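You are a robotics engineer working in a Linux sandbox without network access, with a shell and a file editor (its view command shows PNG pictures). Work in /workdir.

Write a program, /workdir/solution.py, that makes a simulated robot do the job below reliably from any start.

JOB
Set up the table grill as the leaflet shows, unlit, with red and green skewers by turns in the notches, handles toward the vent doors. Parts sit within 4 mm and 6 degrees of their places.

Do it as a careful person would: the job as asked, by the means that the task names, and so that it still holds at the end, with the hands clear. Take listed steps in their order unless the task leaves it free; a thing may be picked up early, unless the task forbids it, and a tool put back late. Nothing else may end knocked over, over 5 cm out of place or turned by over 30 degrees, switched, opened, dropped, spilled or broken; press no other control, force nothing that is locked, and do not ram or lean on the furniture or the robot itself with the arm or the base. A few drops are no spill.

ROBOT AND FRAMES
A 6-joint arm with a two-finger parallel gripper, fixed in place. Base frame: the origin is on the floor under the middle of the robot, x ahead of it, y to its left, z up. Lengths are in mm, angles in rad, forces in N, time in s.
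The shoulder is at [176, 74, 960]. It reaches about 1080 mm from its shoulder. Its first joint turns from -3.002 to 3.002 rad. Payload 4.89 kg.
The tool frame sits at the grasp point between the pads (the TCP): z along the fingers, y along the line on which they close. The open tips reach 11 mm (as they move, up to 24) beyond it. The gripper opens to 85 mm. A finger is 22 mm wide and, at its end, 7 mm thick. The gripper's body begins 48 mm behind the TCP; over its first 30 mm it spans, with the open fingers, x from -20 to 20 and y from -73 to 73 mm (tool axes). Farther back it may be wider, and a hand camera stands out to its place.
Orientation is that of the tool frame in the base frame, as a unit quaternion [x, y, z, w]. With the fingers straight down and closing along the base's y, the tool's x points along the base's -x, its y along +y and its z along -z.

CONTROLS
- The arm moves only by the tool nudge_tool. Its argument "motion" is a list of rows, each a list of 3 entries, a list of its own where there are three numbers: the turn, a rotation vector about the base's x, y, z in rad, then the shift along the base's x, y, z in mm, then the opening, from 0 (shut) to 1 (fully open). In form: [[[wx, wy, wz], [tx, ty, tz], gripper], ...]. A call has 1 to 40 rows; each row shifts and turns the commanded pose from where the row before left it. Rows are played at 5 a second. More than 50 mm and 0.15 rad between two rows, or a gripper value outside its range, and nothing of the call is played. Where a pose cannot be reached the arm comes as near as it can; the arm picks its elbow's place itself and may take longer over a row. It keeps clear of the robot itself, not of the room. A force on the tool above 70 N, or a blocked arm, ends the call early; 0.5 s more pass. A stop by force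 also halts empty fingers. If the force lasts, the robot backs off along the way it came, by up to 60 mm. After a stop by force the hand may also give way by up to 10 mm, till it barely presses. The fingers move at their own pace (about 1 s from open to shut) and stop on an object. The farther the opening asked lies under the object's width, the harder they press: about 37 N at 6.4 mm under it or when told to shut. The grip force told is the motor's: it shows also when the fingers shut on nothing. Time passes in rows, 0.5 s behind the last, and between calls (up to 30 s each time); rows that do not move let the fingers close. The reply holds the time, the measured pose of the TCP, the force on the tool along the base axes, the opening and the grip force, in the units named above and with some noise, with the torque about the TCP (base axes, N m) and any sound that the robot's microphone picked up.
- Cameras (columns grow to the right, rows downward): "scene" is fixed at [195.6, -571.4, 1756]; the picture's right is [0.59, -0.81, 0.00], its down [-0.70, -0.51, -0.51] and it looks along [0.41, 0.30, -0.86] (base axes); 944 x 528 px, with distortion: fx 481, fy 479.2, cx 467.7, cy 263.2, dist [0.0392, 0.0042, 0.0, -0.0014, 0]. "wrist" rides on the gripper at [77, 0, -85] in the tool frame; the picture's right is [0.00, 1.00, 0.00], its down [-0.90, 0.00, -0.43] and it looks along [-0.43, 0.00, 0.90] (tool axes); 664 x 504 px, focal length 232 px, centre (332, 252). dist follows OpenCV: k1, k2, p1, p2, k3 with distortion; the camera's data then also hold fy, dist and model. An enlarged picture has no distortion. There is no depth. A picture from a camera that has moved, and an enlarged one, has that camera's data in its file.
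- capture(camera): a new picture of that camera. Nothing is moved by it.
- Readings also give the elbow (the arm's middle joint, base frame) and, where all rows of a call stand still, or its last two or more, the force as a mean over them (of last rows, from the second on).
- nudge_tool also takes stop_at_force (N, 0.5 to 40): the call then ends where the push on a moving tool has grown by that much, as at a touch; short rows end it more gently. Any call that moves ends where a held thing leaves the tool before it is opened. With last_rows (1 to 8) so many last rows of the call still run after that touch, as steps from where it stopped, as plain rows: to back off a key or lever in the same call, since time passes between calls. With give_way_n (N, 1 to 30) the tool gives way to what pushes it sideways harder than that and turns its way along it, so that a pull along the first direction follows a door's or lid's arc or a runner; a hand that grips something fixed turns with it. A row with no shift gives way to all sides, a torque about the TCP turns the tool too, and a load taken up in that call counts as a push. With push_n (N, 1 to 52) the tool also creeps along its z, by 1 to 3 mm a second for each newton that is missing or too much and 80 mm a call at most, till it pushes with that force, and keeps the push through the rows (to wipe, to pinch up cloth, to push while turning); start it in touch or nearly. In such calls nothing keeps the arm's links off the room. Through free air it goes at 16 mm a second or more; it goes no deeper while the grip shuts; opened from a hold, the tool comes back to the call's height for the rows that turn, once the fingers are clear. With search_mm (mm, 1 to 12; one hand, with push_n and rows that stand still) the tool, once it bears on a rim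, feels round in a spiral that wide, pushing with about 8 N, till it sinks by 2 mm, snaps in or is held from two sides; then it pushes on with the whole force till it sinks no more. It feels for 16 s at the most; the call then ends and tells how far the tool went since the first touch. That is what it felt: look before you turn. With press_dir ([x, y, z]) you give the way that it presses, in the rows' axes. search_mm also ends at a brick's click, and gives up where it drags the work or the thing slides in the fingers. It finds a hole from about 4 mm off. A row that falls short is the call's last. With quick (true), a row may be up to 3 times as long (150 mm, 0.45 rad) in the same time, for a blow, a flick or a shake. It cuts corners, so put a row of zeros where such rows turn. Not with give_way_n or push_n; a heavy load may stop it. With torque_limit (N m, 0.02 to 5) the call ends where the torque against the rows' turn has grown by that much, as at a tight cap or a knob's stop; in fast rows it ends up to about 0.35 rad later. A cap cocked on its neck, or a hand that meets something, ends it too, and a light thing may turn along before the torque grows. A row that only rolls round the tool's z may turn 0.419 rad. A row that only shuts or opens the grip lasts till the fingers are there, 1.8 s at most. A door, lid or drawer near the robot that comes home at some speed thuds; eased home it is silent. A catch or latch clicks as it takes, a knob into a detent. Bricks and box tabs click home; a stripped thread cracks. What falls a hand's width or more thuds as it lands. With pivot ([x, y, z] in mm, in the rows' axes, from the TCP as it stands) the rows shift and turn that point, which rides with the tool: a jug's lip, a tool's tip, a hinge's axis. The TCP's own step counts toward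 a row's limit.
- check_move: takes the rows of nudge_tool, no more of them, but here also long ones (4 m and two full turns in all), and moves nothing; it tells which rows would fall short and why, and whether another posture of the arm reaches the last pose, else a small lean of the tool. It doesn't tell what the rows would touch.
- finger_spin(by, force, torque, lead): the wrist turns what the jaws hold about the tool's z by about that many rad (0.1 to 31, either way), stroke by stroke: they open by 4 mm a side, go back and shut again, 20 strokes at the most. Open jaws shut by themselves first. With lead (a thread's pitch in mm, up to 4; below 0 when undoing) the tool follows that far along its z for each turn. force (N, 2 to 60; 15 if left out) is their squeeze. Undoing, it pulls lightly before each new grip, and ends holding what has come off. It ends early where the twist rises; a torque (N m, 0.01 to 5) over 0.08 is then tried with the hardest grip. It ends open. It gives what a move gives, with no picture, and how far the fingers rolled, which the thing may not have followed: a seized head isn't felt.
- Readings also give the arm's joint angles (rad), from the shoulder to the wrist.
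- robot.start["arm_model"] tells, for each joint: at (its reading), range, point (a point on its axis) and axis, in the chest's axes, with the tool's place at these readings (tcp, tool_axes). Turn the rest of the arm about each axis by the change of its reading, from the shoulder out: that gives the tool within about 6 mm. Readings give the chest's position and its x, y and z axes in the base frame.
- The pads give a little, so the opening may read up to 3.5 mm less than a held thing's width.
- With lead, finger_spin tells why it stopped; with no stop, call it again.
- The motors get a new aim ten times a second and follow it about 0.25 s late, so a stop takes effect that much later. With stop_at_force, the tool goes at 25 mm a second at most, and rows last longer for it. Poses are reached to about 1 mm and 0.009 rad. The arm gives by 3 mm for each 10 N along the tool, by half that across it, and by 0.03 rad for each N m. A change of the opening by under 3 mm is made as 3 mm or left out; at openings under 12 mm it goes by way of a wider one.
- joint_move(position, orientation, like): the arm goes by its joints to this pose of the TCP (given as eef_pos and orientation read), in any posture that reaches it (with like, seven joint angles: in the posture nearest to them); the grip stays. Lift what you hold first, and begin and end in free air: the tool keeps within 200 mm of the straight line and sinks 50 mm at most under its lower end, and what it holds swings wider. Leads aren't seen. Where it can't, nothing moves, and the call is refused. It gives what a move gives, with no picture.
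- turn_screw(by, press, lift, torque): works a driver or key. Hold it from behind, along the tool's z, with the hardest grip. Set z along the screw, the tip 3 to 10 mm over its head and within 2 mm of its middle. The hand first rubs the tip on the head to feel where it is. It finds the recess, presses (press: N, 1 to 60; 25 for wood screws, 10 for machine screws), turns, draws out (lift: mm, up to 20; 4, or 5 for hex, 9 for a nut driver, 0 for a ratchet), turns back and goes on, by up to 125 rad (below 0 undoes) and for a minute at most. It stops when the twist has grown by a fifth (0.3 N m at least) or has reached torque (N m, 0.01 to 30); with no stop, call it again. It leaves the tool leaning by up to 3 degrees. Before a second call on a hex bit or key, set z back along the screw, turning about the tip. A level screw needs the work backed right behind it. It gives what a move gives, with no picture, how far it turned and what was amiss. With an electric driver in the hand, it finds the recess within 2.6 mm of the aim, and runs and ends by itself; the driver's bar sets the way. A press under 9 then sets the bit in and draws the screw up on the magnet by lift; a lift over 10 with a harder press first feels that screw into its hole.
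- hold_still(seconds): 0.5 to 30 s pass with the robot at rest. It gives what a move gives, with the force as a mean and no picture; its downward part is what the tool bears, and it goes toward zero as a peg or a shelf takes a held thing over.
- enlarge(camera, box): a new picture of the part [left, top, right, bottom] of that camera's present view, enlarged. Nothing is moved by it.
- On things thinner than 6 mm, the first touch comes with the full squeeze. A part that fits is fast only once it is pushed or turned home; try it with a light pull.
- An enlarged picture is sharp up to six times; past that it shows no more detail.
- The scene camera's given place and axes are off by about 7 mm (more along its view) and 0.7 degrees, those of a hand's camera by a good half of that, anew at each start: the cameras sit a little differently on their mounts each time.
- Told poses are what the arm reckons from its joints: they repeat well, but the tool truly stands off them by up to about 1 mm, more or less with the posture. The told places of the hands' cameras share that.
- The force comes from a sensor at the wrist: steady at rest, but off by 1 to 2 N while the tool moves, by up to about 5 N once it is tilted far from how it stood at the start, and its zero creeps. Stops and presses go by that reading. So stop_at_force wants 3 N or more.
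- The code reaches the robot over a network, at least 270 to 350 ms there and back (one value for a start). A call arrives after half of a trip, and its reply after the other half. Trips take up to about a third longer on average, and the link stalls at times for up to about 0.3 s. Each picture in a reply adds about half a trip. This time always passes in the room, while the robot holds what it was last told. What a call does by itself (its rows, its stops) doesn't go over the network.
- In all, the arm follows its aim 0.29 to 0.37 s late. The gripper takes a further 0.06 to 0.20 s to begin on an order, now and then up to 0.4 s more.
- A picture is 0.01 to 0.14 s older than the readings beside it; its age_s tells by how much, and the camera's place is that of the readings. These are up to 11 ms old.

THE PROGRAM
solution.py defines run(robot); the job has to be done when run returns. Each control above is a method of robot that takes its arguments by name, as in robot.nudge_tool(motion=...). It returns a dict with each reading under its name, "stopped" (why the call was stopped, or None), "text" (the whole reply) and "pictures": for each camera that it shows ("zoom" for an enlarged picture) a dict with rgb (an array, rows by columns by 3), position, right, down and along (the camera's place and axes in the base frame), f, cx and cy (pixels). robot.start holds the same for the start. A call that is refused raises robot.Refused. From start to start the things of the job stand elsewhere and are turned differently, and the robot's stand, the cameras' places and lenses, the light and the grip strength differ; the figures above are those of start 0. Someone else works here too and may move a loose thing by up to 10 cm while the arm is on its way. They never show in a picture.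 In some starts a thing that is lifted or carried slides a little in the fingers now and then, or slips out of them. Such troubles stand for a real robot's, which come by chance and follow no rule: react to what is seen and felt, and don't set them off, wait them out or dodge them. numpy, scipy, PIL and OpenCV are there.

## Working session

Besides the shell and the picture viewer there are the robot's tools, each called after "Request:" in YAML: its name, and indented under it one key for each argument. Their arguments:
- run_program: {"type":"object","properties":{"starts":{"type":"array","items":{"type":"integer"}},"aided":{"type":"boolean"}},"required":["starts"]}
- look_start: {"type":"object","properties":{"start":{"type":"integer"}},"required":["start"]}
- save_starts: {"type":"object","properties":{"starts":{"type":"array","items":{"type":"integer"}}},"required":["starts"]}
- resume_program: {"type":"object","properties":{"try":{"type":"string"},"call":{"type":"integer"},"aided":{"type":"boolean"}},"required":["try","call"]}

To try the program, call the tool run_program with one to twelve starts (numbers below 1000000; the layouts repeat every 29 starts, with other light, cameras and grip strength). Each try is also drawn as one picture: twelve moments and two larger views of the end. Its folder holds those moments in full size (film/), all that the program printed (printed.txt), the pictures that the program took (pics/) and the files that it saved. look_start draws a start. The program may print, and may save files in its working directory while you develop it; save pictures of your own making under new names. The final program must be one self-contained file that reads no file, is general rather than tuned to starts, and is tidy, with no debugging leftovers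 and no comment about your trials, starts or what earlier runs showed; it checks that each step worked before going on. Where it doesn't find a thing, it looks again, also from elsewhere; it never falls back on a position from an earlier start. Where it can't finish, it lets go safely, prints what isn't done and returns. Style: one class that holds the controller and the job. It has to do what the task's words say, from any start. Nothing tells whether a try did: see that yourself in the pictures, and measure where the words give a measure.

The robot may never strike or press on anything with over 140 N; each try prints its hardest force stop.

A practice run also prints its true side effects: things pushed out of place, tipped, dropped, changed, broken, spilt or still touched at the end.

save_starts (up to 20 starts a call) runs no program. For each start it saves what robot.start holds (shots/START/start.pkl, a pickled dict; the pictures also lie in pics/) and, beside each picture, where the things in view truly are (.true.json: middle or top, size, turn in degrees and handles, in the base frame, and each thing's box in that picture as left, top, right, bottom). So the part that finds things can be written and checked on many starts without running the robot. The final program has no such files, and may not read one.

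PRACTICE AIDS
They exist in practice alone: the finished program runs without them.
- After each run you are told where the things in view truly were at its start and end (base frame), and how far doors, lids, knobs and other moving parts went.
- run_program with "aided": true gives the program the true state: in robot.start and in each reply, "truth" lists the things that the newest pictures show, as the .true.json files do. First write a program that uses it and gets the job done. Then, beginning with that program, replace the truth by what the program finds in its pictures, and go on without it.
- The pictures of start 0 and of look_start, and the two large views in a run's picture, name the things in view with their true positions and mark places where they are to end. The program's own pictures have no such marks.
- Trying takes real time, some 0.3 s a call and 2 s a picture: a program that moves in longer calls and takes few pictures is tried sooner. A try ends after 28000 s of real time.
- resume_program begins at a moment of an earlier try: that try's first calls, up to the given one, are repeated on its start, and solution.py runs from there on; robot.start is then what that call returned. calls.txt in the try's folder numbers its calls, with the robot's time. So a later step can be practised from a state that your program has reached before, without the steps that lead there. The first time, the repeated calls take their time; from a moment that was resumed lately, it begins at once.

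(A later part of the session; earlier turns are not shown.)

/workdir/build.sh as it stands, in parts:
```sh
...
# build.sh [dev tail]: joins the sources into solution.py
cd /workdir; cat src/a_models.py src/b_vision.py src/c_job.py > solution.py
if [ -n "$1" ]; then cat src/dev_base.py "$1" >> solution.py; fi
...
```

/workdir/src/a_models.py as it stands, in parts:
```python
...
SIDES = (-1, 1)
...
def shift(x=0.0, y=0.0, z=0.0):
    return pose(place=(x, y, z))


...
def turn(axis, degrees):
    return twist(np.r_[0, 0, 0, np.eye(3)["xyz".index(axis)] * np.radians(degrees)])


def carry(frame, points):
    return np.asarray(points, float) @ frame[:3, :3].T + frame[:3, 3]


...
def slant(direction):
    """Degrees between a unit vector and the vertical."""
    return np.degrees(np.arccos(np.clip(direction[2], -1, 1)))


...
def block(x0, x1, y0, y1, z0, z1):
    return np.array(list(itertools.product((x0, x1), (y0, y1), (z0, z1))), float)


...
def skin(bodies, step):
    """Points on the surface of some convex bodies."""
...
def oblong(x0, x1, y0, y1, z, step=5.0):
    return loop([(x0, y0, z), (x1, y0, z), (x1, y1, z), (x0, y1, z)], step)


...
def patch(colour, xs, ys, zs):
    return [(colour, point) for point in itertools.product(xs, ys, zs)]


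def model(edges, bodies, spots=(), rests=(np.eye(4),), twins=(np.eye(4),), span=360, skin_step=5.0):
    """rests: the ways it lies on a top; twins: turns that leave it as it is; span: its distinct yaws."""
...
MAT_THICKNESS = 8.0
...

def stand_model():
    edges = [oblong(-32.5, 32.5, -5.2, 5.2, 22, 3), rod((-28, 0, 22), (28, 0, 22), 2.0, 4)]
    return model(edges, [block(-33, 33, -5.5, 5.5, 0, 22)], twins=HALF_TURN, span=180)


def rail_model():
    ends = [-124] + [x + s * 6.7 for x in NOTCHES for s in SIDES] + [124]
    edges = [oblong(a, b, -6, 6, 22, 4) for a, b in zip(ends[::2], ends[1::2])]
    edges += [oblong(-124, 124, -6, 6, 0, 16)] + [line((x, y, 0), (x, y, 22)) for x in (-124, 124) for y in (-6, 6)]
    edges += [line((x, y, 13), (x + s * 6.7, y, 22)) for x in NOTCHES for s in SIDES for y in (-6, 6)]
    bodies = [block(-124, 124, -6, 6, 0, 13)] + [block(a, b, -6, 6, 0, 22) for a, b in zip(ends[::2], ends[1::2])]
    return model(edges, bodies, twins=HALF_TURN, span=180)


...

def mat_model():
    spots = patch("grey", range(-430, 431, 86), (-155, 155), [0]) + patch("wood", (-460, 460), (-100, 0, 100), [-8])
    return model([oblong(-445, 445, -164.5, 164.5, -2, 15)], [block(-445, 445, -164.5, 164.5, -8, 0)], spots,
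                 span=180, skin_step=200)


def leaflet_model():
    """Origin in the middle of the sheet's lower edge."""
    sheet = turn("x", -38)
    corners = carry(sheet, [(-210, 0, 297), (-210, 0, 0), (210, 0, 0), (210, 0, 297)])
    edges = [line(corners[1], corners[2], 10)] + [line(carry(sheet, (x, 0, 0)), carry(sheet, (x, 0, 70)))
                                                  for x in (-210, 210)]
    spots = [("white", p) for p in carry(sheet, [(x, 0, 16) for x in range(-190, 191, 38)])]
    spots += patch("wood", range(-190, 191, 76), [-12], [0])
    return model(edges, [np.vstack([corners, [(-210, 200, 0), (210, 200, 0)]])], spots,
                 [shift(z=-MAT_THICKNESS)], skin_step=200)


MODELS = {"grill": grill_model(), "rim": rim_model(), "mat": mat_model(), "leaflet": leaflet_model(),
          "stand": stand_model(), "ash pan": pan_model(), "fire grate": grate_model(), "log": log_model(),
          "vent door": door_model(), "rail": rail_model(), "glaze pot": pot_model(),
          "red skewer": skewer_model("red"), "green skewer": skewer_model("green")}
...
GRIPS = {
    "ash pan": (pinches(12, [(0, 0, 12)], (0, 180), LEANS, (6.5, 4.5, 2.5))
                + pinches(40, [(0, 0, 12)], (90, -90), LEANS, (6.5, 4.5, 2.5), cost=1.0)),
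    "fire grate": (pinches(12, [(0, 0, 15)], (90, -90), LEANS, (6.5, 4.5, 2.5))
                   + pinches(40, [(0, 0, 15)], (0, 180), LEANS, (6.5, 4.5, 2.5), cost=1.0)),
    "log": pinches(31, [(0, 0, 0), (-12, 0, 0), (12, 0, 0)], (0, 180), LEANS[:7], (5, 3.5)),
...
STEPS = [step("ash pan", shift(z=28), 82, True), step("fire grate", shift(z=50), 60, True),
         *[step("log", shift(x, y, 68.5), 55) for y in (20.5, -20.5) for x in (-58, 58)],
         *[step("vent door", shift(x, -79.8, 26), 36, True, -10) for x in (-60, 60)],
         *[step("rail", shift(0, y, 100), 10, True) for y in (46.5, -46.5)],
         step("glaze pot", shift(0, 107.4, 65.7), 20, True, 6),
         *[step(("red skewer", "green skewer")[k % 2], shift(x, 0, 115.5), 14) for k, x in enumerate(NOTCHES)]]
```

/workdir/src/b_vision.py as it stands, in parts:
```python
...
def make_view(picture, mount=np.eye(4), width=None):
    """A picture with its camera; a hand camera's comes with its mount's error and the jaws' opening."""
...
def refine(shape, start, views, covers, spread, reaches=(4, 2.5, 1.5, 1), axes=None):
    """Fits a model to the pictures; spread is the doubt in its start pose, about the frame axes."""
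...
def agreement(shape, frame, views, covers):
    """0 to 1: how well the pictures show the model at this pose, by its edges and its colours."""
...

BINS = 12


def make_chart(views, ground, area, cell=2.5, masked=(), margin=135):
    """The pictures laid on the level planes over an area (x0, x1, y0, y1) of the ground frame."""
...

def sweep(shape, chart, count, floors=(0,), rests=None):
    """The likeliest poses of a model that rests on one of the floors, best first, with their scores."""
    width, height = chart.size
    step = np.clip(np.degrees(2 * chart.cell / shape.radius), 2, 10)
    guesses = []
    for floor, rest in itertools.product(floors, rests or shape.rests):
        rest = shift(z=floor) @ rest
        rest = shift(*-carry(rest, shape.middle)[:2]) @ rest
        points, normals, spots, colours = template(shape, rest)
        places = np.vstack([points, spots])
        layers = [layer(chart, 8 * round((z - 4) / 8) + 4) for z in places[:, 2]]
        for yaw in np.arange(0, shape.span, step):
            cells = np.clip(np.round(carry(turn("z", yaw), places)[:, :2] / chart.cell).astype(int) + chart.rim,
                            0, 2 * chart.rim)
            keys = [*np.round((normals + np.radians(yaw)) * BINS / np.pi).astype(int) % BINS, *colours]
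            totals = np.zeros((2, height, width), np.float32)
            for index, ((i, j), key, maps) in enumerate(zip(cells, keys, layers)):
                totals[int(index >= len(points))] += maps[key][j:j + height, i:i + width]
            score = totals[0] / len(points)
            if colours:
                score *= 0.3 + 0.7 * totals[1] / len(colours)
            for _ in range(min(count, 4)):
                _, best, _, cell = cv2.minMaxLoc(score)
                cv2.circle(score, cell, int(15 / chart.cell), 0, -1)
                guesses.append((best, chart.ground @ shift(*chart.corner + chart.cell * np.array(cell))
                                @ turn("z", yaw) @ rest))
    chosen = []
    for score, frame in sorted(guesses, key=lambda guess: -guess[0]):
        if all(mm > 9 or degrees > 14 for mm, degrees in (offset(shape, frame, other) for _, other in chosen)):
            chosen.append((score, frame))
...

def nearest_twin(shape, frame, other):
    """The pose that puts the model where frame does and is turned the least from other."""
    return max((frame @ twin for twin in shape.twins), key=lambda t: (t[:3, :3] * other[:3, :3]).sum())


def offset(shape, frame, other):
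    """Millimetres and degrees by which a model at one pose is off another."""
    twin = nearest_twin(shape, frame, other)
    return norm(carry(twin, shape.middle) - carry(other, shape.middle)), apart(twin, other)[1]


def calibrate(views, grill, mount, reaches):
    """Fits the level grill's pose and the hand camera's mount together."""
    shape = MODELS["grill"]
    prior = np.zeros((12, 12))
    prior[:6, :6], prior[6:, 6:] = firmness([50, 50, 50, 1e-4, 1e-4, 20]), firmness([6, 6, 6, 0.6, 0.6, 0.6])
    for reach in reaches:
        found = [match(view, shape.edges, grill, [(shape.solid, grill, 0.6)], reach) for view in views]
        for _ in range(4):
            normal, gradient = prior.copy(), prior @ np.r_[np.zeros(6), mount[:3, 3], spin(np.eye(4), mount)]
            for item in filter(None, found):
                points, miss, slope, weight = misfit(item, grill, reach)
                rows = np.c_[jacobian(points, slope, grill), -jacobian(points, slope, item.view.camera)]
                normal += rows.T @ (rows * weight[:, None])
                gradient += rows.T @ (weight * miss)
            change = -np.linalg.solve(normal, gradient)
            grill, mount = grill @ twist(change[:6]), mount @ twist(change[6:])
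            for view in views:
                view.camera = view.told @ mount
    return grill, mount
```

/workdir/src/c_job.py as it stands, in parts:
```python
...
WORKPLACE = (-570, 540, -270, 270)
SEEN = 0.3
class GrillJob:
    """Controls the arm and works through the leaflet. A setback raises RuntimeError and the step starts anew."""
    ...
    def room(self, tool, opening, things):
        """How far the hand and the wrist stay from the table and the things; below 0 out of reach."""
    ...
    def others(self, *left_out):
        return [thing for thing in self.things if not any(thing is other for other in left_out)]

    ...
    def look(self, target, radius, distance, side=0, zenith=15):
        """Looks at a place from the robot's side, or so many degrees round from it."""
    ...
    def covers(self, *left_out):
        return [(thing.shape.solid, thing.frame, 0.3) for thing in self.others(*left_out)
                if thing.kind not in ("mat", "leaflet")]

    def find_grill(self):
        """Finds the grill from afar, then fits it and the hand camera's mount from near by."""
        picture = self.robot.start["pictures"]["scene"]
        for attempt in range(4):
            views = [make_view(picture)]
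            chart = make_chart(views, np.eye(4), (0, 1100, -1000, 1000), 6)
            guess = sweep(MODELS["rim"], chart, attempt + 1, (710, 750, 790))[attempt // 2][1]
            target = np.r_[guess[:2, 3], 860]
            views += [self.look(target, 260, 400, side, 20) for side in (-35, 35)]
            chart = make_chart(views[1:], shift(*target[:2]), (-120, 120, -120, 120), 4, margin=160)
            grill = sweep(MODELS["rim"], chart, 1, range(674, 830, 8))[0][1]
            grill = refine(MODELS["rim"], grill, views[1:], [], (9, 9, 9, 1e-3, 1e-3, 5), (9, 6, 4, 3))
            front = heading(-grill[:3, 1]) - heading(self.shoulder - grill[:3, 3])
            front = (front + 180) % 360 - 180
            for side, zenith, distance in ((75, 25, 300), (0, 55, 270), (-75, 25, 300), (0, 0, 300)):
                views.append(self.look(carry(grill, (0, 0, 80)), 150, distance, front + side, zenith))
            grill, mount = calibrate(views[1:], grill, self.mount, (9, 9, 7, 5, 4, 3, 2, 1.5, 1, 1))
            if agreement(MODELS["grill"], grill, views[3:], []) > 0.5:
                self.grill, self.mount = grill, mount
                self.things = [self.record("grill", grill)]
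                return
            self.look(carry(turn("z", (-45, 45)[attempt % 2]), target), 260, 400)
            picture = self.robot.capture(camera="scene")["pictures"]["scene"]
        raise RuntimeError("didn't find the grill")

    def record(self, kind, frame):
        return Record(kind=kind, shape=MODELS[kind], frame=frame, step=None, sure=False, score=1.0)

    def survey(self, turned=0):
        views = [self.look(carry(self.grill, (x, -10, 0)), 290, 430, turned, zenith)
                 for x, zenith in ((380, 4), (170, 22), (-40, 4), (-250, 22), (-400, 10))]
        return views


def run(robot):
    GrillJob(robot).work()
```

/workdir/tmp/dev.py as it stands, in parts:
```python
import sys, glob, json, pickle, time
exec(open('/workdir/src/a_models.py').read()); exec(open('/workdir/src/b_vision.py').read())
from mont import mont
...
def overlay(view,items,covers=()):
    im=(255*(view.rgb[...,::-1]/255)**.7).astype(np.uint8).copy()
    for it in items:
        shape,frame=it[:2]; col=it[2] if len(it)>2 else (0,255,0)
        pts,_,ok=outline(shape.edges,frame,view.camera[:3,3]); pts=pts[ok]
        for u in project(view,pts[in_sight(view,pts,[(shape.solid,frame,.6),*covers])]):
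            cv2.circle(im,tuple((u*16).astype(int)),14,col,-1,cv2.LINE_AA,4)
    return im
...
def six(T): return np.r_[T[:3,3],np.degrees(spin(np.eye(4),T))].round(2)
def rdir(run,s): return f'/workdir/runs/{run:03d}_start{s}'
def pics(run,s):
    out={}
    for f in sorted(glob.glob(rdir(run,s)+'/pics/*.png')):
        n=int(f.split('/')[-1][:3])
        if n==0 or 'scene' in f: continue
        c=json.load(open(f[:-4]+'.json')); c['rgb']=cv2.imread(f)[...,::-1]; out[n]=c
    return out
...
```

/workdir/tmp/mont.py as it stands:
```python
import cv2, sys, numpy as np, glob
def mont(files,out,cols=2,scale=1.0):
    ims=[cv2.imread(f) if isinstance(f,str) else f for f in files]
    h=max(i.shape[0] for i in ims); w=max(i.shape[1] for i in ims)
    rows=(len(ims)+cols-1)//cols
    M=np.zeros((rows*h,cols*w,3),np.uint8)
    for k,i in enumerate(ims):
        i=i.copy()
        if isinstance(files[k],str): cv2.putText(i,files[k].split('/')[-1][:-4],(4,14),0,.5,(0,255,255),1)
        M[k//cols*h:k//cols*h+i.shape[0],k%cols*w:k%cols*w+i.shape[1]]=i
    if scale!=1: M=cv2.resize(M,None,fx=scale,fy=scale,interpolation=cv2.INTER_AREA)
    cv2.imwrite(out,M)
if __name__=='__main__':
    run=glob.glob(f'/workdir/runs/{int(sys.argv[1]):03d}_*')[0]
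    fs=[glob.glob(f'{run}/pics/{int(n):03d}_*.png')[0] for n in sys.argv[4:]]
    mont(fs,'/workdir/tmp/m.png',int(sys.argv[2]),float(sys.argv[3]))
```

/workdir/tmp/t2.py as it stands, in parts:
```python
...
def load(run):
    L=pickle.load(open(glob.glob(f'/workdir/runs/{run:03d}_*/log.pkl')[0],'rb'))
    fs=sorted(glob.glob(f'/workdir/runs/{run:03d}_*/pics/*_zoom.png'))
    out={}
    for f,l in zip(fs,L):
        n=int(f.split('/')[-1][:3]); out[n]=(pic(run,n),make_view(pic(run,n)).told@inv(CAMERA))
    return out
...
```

View /workdir/tmp/m.png

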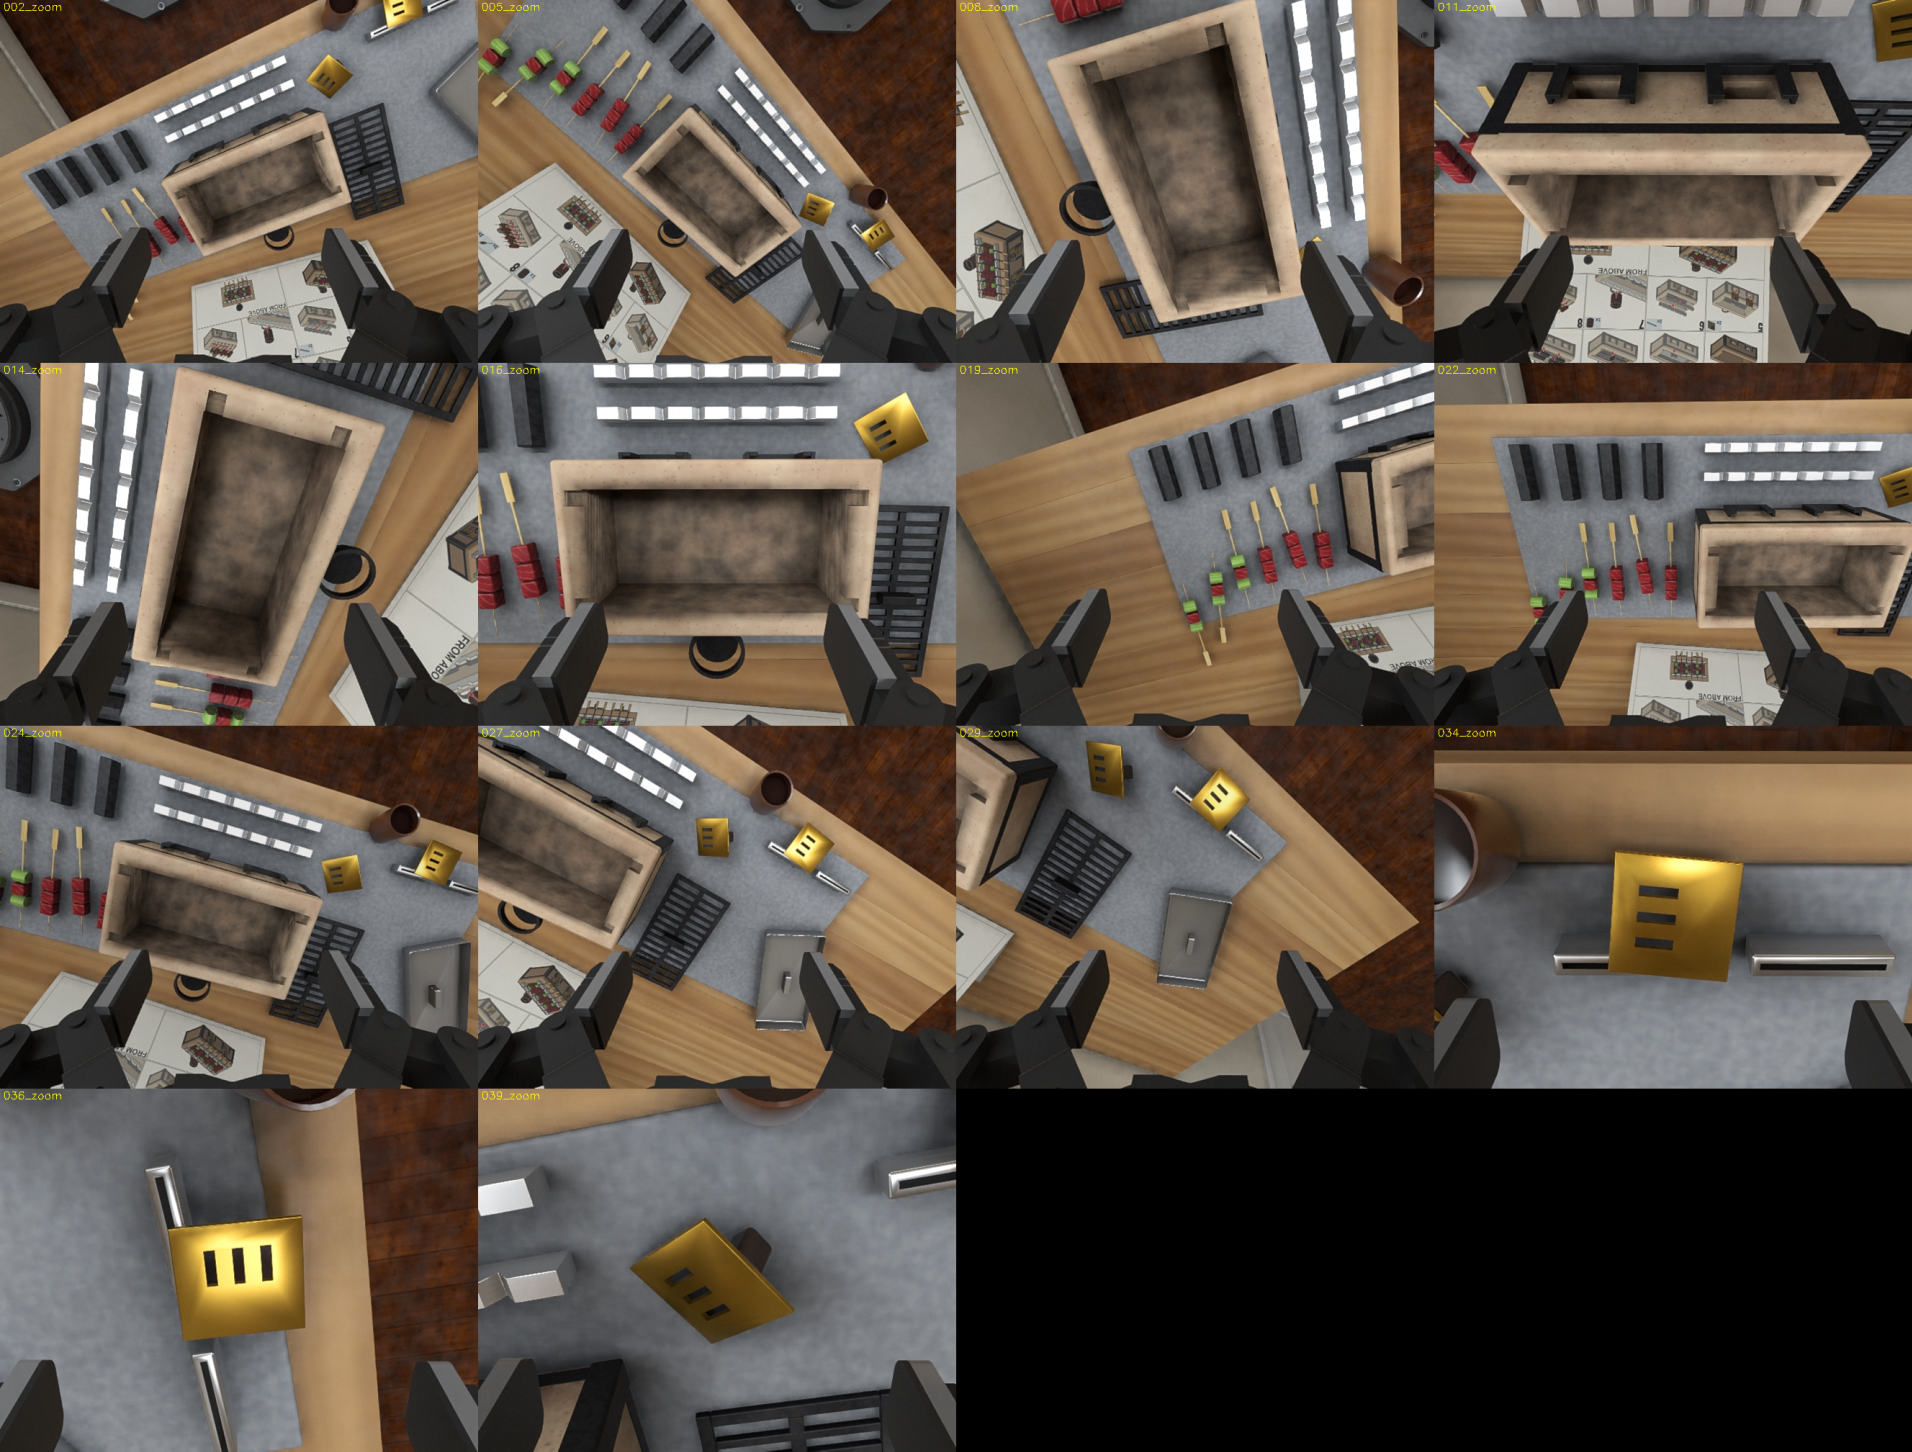

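```bash
cd /workdir && python3 - <<'EOF'
s=open('src/a_models.py').read()
i=s.index('def stand_model'); j=s.index('def rail_model')
s=s[:i]+s[j:]
i=s.index('def mat_model'); j=s.index('def leaflet_model')
s=s[:i]+'''def mat_model():
    """The heat board with its two slotted stands for the doors."""
    edges, bodies = [oblong(-445, 445, -165, 165, -1, 30)], [block(-445, 445, -165, 165, -MAT_THICKNESS, 0)]
    for x in (-385, -295):
        edges.append(oblong(x - 32.5, x + 32.5, -131.2, -120.8, 22, 8))
        bodies += [block(x - 33, x + 33, -126 + s * 2, -126 + s * 5.5, 0, 22) for s in SIDES]
    spots = patch("grey", range(-430, 431, 86), (-155, 155), [0]) + patch("wood", (-460, 460), (-100, 0, 100), [-8])
    shape = model(edges, bodies, spots, skin_step=200)
    shape.skin = skin(bodies[1:], 6)
    return shape


'''+s[j:]
s=s.replace('''          "stand": stand_model(), "ash pan"''','''          "ash pan"''')
open('src/a_models.py','w').write(s)
s=open('src/c_job.py').read()
i=s.index('    def survey(self'); j=s.index('def run(robot)')
s=s[:i]+'''    def survey(self, side=0):
        """Looks the whole workplace over and finds what is not yet in its seat."""
        views = [self.look(carry(self.grill, (x, -10, 0)), 290, 430, side, zenith)
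                 for x, zenith in ((380, 4), (170, 22), (-40, 4), (-250, 22), (-400, 10))]
        self.take_stock(views)

    def take_stock(self, views):
        self.things = [thing for thing in self.things if thing.step or thing.kind not in GRIPS]
        if len(self.things) == 1:
            chart = make_chart(views, self.grill, (-450, 450, -100, 420), 6, self.outlines(), 480)
            for kind in ("mat", "leaflet"):
                frame = sweep(MODELS[kind], chart, 1)[0][1]
                frame = refine(MODELS[kind], frame, views, self.covers(), (9, 9, 0.1, 0.01, 0.01, 3), (12, 8, 5, 3, 2))
                self.things.append(self.record(kind, frame))
        wanted = {kind: sum(s.kind == kind for s in STEPS) - sum(t.kind == kind for t in self.things) for kind in GRIPS}
        self.things += self.detect(make_chart(views, self.grill, WORKPLACE, 2.5, self.outlines()), wanted)

    def outlines(self):
        return [(thing.shape.bodies, thing.frame) for thing in self.things if thing.kind in ("grill", "leaflet")]

    def detect(self, chart, wanted, floors=(0, -MAT_THICKNESS)):
        """Up to so many things of each kind that the chart shows besides the known ones, the surest first."""
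        guesses, covers = [], self.covers()
        for kind, count in wanted.items():
            shape = MODELS[kind]
            for score, frame in sweep(shape, chart, 3 * count + 3, floors) if count else ():
                thing = self.record(kind, refine(shape, frame, chart.views, covers, (4, 4, 5, 8, 8, 6), (5, 3, 2, 1.5, 1)))
                thing.score = np.sqrt(score * agreement(shape, thing.frame, chart.views, covers))
                guesses.append(thing)
        found = []
        for thing in sorted(guesses, key=lambda guess: -guess.score):
            rivals = [other for other in self.things + found if other.kind in GRIPS]
            if thing.score > SEEN and sum(other.kind == thing.kind for other in found) < wanted[thing.kind] \\
                    and not any(overlap(thing, other) for other in rivals):
                found.append(thing)
        self.guesses = guesses
        return found


'''+s[j:]
s=s.replace('''        return [(thing.shape.solid, thing.frame, 0.3) for thing in self.others(*left_out)
                if thing.kind not in ("mat", "leaflet")]''','''        return [(thing.shape.solid, thing.frame, 2.5 if thing.kind == "mat" else 0.3, thing.shape.middle,
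                 thing.shape.radius) for thing in self.others(*left_out) if thing.kind != "leaflet"]''')
s=s.replace('''        return [(thing.shape.solid, thing.frame, 2.5 if thing.kind == "mat" else 0.3, thing.shape.middle,
                 thing.shape.radius) for thing in self.others(*left_out) if thing.kind != "leaflet"]''','''        return [(thing.shape.solid, thing.frame, 0.3) for thing in self.others(*left_out) if thing.kind != "leaflet"]''')
open('src/c_job.py','w').write(s)
s=open('src/b_vision.py').read()
s=s.replace('''def calibrate(''','''def overlap(a, b):
    """Whether two things that were seen would have to share their room."""
    into = inv(b.frame) @ a.frame
    if norm(carry(into, a.shape.middle) - b.shape.middle) > a.shape.radius + b.shape.radius:
        return False
    inside = (np.abs(carry(into, a.shape.skin) - b.shape.middle) < b.shape.half - 1).all(1).mean()
    around = (np.abs(carry(inv(into), b.shape.skin) - a.shape.middle) < a.shape.half - 1).all(1).mean()
    return max(inside, around) > 0.1 or a.kind == b.kind and offset(a.shape, a.frame, b.frame)[0] < 12


def calibrate(''')
open('src/b_vision.py','w').write(s)
EOF
cat >> tmp/dev.py <<'EOF'
exec(open('/workdir/src/c_job.py').read())
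class Fake:
    def __init__(s,n): s.start=pickle.load(open(f'/workdir/shots/{n%29}/start.pkl','rb'))
def job(run,s):
    j=GrillJob(Fake(s)); j.grill,j.mount=pickle.load(open(rdir(run,s)+'/cal.pkl','rb')); j.things=[j.record('grill',j.grill)]; return j
NAMES={'charcoal log':'log','notched rail':'rail','tuna skewer':'red skewer','leek skewer':'green skewer'}
def truths(run,s):
    out=[]
    for name,kw,r in pickle.load(open(rdir(run,s)+'/log.pkl','rb')):
        for t in r.get('truth') or []:
            if not any(t['centre']==u['centre'] for u in out): out.append(t)
    return out
def versus(thing,T):
    c=carry(thing.frame,thing.shape.middle)
    ts=[t for t in T if NAMES.get(t['name'],t['name'])==thing.kind]
    if not ts: return None
    t=min(ts,key=lambda t:norm(c-t['centre'])); return c-t['centre'],slant(thing.frame[:3,2])-t['tilt']%(90 if thing.kind=='log' else 999)
EOF
cat > tmp/t7.py <<'EOF'
exec(open('dev.py').read())
ims=[]
for s in map(int,sys.argv[1:]):
    j=job(8,s); P=pics(8,s); ns=sorted(P); T=truths(8,s)
    vs=[make_view(P[n],j.mount,85) for n in ns[6:11]]
    t=time.time(); j.take_stock(vs); print('==',s,round(time.time()-t,1),len(j.things))
    for th in j.things[1:3]: print('  ',th.kind,six(inv(j.grill)@th.frame),round(agreement(th.shape,th.frame,vs,j.covers(th)),2))
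    out=[]
    for th in sorted(j.things[3:],key=lambda t:t.kind):
        v=versus(th,T); out.append(f"{th.kind[:5]} {th.score:.2f} "+('?' if v is None else f"{norm(v[0]):.0f}/{v[1]:.0f}"))
    print('  ',' | '.join(out))
    false={}
    for g in j.guesses:
        if not any(overlap(g,o) for o in j.things[3:]): false[g.kind]=max(false.get(g.kind,0),round(float(g.score),2))
    print('   false',false)
    ims+=[overlay(vs[k],[(t.shape,t.frame) for t in j.things[1:]]) for k in (0,2,4)]
mont(ims,'m.png',3)
EOF
cd tmp; python3 t7.py 0 7 16
```

```text
== 0 14.4 18
   mat [ -6.99 -19.99  -0.18  -0.01   0.    -0.04] 0.52
   leaflet [-61.14 225.9   -7.92  -0.     0.     6.02] 0.69
   ash p 0.83 3/1 | fire  0.88 1/1 | glaze 0.43 6/13 | green 0.74 2/2 | green 0.73 47/4 | green 0.71 1/2 | log 0.76 2/1 | log 0.73 2/1 | log 0.72 2/0 | rail 0.83 2/1 | rail 0.83 2/2 | red s 0.71 2/3 | red s 0.67 3/2 | red s 0.67 48/4 | vent  0.75 7/0
   false {'vent door': 0.28}
== 7 12.9 20
   mat [ -5.74 -20.03  -0.16  -0.     0.    -0.09] 0.6
   leaflet [ 39.8  231.37  -7.93  -0.    -0.    -5.65] 0.7
   ash p 0.85 2/1 | fire  0.68 10/3 | glaze 0.57 1/-1 | green 0.78 1/1 | green 0.76 1/1 | green 0.74 68/3 | log 0.80 2/0 | log 0.80 2/0 | log 0.79 2/0 | log 0.77 2/1 | rail 0.90 2/1 | rail 0.90 2/2 | red s 0.78 2/1 | red s 0.74 51/1 | red s 0.74 2/1 | vent  0.77 2/1 | vent  0.75 1/-1
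   false {'vent door': 0.31}
== 16 14.4 18
   mat [ -5.24 -20.04  -0.24  -0.     0.     0.02] 0.51
   leaflet [140.28 240.82  -7.91  -0.     0.    -1.99] 0.58
   ash p 0.88 3/0 | fire  0.88 1/1 | glaze 0.45 2/1 | green 0.83 2/2 | green 0.80 49/4 | green 0.77 1/1 | log 0.81 2/1 | log 0.77 2/0 | log 0.71 2/0 | rail 0.90 1/1 | rail 0.88 1/1 | red s 0.77 1/1 | red s 0.77 2/2 | red s 0.76 48/2 | vent  0.50 1/1
   false {'vent door': 0.21, 'glaze pot': 0.28}
```

View /workdir/tmp/m.png

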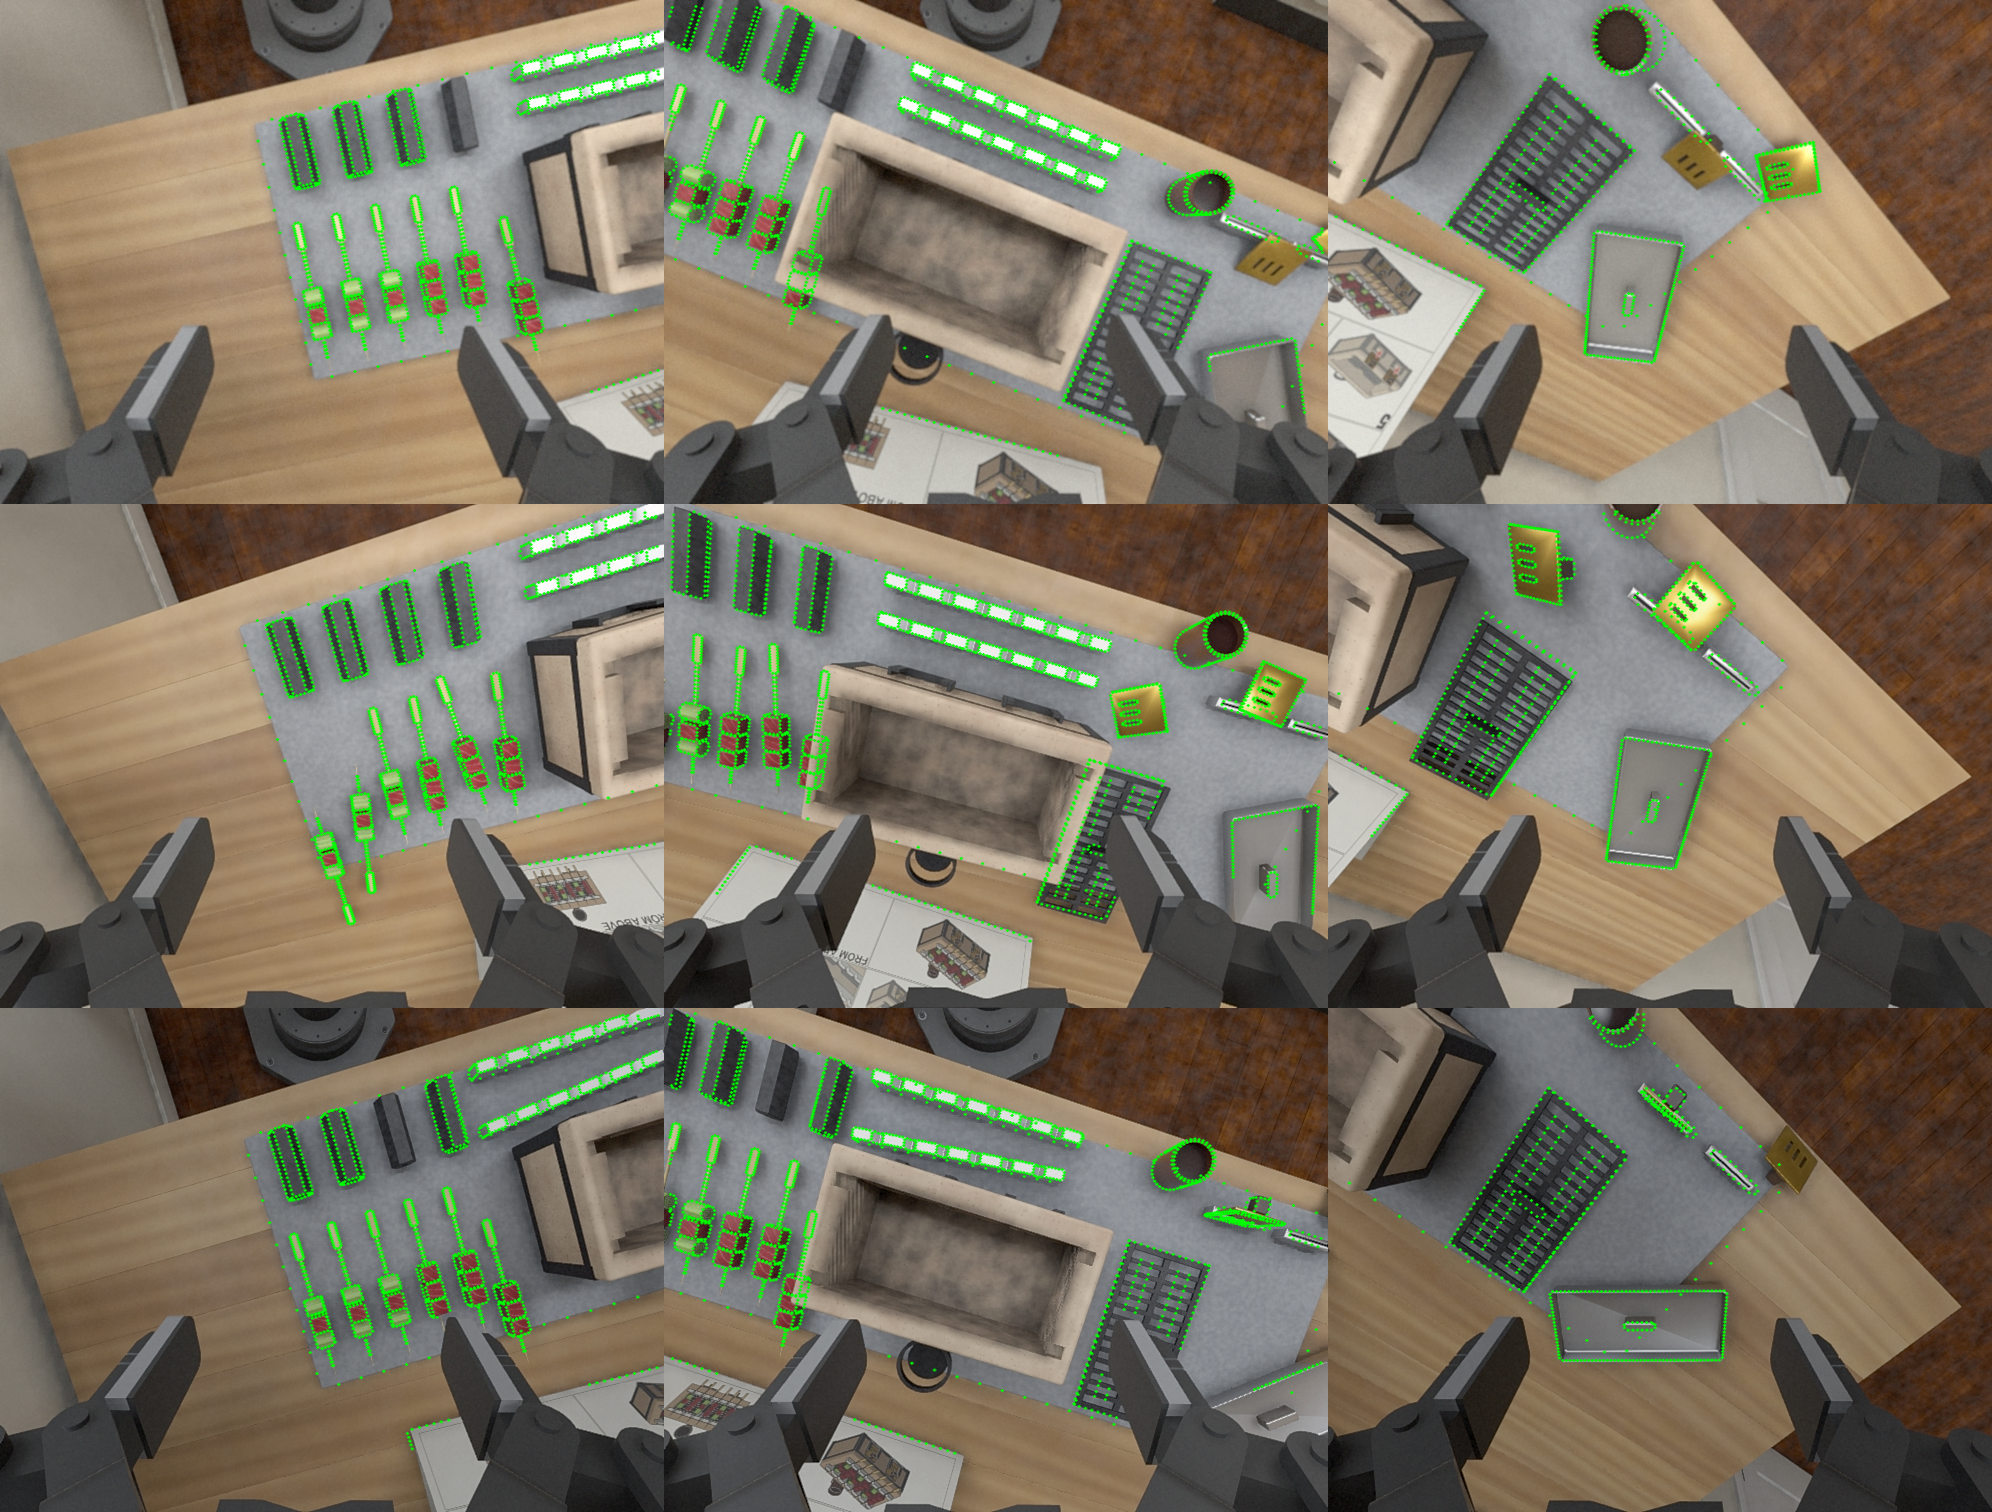

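```bash
cd /workdir && python3 - <<'EOF'
s=open('src/a_models.py').read()
s=s.replace("oblong(-445, 445, -165, 165, -1, 30)], [block(-445, 445,","oblong(-440, 440, -165, 165, -1, 30)], [block(-440, 440,").replace("range(-430, 431, 86)","range(-425, 426, 85)").replace("(-460, 460), (-100","(-455, 455), (-100")
open('src/a_models.py','w').write(s)
s=open('src/b_vision.py').read()
i=s.index("            for _ in range(min(count, 4)):"); j=s.index("def nearest_twin")
s=s[:i]+'''            peaks = np.flatnonzero((score >= cv2.dilate(score, np.ones((5, 5)))) & (score > 0.5 * score.max()))
            for peak in peaks[np.argsort(-score.flat[peaks])[:3 * count + 2]]:
                place = chart.corner + chart.cell * np.array([peak % width, peak // width])
                guesses.append((score.flat[peak], place, yaw, rest))
    groups = []
    for score, place, yaw, rest in sorted(guesses, key=lambda guess: -guess[0])[:1500]:
        guess = Record(shape=shape, score=score, frame=chart.ground @ shift(*place) @ turn("z", yaw) @ rest)
        group = next((group for group in groups if overlap(guess, group[0])), None)
        if group is None:
            if len(groups) == count:
                break
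            groups.append([guess])
        elif len(group) < variants and all(mm > 7 or degrees > 10 for mm, degrees in
                                           (offset(shape, guess.frame, other.frame) for other in group)):
            group.append(guess)
    return [guess for group in groups for guess in group]


'''+s[j:]
s=s.replace('''def sweep(shape, chart, count, floors=(0,), rests=None):
    """The likeliest poses of a model that rests on one of the floors, best first, with their scores."""''','''def sweep(shape, chart, count, floors=(0,), variants=1):
    """The likeliest places of a model that rests on one of the floors, with some variants of each."""''').replace("floors, rests or shape.rests","floors, shape.rests")
s=s.replace('''    inside = (np.abs(carry(into, a.shape.skin) - b.shape.middle) < b.shape.half - 1).all(1).mean()
    around = (np.abs(carry(inv(into), b.shape.skin) - a.shape.middle) < a.shape.half - 1).all(1).mean()
    return max(inside, around) > 0.1 or a.kind == b.kind and offset(a.shape, a.frame, b.frame)[0] < 12
''','''    inside = np.abs(carry(into, a.shape.middle + a.shape.half * LATTICE) - b.shape.middle) < b.shape.half
    around = np.abs(carry(inv(into), b.shape.middle + b.shape.half * LATTICE) - a.shape.middle) < a.shape.half
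    return max(inside.all(1).mean(), around.all(1).mean()) > 0.12
''')
s=s.replace("BINS = 12\n","BINS = 12\nLATTICE = np.array(list(itertools.product(np.linspace(-0.8, 0.8, 5), repeat=3)))\n")
open('src/b_vision.py','w').write(s)
s=open('src/c_job.py').read()
s=s.replace("(710, 750, 790))[attempt // 2][1]","(710, 750, 790))[-1].frame").replace("chart, attempt + 1,","chart, attempt // 2 + 1,").replace("range(674, 830, 8))[0][1]","range(674, 830, 8))[0].frame").replace("chart, 1)[0][1]","chart, 1)[0].frame")
s=s.replace('''            for score, frame in sweep(shape, chart, 3 * count + 3, floors) if count else ():
                thing = self.record(kind, refine(shape, frame, chart.views, covers, (4, 4, 5, 8, 8, 6), (5, 3, 2, 1.5, 1)))
                thing.score = np.sqrt(score * agreement(shape, thing.frame, chart.views, covers))
''','''            for guess in sweep(shape, chart, count + 1, floors, 3 + len(shape.rests)) if count else ():
                frame = refine(shape, guess.frame, chart.views, covers, (4, 4, 5, 8, 8, 6), (5, 3, 2, 1.5, 1))
                thing = self.record(kind, frame)
                thing.score = guess.score ** 0.25 * agreement(shape, frame, chart.views, covers) ** 0.75
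''')
open('src/c_job.py','w').write(s)
EOF
cd tmp; sed -i 's/for k in (0,2,4)\]/for k in (4,)]/' t7.py; (python3 t7.py 0 2 4 6 > o1.txt & python3 t7.py 7 10 16 18 > o2.txt; wait); cat o1.txt o2.txt
```

```text
== 0 14.2 17
   mat [ -1.67 -19.98  -0.27  -0.     0.    -0.04] 0.56
   leaflet [-61.14 225.9   -7.92  -0.     0.     6.02] 0.69
   ash p 0.80 3/1 | fire  0.85 1/1 | glaze 0.35 6/13 | green 0.67 47/4 | green 0.67 2/2 | green 0.64 1/2 | log 0.72 2/1 | log 0.71 2/1 | rail 0.78 2/2 | rail 0.78 2/1 | red s 0.65 2/3 | red s 0.61 3/2 | red s 0.60 48/4 | vent  0.71 7/0
   false {'vent door': 0.21, 'glaze pot': 0.18}
== 2 13.5 17
   mat [  0.03 -20.15  -0.32  -0.     0.     0.06] 0.59
   leaflet [-65.92 198.85  -7.86  -0.    -0.     2.3 ] 0.6
   ash p 0.71 3/-2 | fire  0.88 3/1 | glaze 0.39 5/3 | green 0.76 3/2 | green 0.71 48/5 | green 0.69 2/1 | log 0.73 3/2 | log 0.68 3/1 | rail 0.81 3/2 | rail 0.79 2/0 | red s 0.65 2/1 | red s 0.65 3/3 | red s 0.61 48/1 | vent  0.41 2/3
   false {'vent door': 0.11, 'rail': 0.34, 'glaze pot': 0.21}
== 4 13.8 19
   mat [ -0.49 -19.6   -0.36  -0.     0.     0.01] 0.59
   leaflet [  36.92 -184.75   -7.99   -0.     -0.      0.03] 0.39
   ash p 0.85 3/0 | fire  0.83 2/1 | glaze 0.40 2/2 | green 0.75 48/3 | green 0.74 1/2 | green 0.73 1/1 | log 0.80 1/1 | log 0.77 2/0 | log 0.59 458/7 | rail 0.35 445/22 | rail 0.34 383/22 | red s 0.69 48/3 | red s 0.53 43/3 | red s 0.50 42/0 | vent  0.67 3/-1 | vent  0.32 636/-70
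   false {'vent door': 0.19, 'rail': 0.3}
== 6 13.7 17
   mat [ -0.36 -19.77  -0.28  -0.     0.    -0.01] 0.53
   leaflet [-100.41  239.42   -7.87   -0.     -0.     -4.12] 0.64
   ash p 0.84 1/0 | fire  0.85 1/2 | glaze 0.36 6/9 | green 0.82 2/1 | green 0.76 49/3 | green 0.75 1/1 | log 0.80 1/2 | log 0.77 1/0 | rail 0.87 1/0 | rail 0.87 1/1 | red s 0.75 2/1 | red s 0.73 2/2 | red s 0.70 48/1 | vent  0.81 2/2
   false {'vent door': 0.16, 'rail': 0.22, 'glaze pot': 0.05}
== 7 12.9 19
   mat [ -0.36 -20.07  -0.25  -0.     0.    -0.08] 0.64
   leaflet [ 39.8  231.37  -7.93  -0.    -0.    -5.65] 0.7
   ash p 0.82 2/1 | fire  0.78 2/1 | glaze 0.48 1/-1 | green 0.72 1/1 | green 0.70 1/1 | green 0.68 69/3 | log 0.79 2/0 | log 0.78 2/0 | log 0.78 2/0 | rail 0.86 2/1 | rail 0.85 2/2 | red s 0.75 2/1 | red s 0.69 51/1 | red s 0.69 2/1 | vent  0.73 2/1 | vent  0.71 1/-1
   false {'vent door': 0.21, 'rail': 0.46}
== 10 13.7 17
   mat [ -0.12 -19.92  -0.32  -0.     0.     0.04] 0.55
   leaflet [-226.84 -184.52   -8.01    0.      0.     -0.23] 0.19
   ash p 0.73 2/0 | fire  0.68 0/1 | green 0.81 2/2 | green 0.75 47/4 | green 0.73 1/1 | log 0.79 2/1 | log 0.75 1/0 | log 0.70 2/0 | log 0.45 523/17 | rail 0.79 1/1 | rail 0.79 1/1 | red s 0.72 1/1 | red s 0.70 2/2 | red s 0.67 47/1
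   false {'vent door': 0.15, 'rail': 0.38, 'glaze pot': 0.16}
== 16 13.7 17
   mat [  0.09 -19.98  -0.32  -0.     0.     0.03] 0.58
   leaflet [140.28 240.82  -7.91  -0.     0.    -1.99] 0.58
   ash p 0.86 3/0 | fire  0.86 1/0 | glaze 0.39 6/12 | green 0.78 2/2 | green 0.75 49/4 | green 0.71 1/1 | log 0.81 2/1 | log 0.77 2/0 | rail 0.86 1/1 | rail 0.85 1/1 | red s 0.72 2/2 | red s 0.72 1/1 | red s 0.71 48/2 | vent  0.41 1/2
   false {'vent door': 0.11, 'rail': 0.51, 'glaze pot': 0.24}
== 18 12.9 18
   mat [ -0.37 -19.78  -0.32  -0.     0.01  -0.08] 0.72
   leaflet [ 94.26 242.22  -7.95  -0.     0.     3.73] 0.74
   ash p 0.74 0/1 | fire  0.89 0/1 | glaze 0.40 4/1 | green 0.68 3/5 | green 0.68 2/2 | green 0.67 49/6 | log 0.75 1/2 | log 0.68 2/0 | rail 0.83 2/2 | rail 0.80 2/3 | red s 0.67 2/1 | red s 0.65 3/3 | red s 0.64 48/2 | vent  0.73 2/-1 | vent  0.71 1/2
   false {}
```

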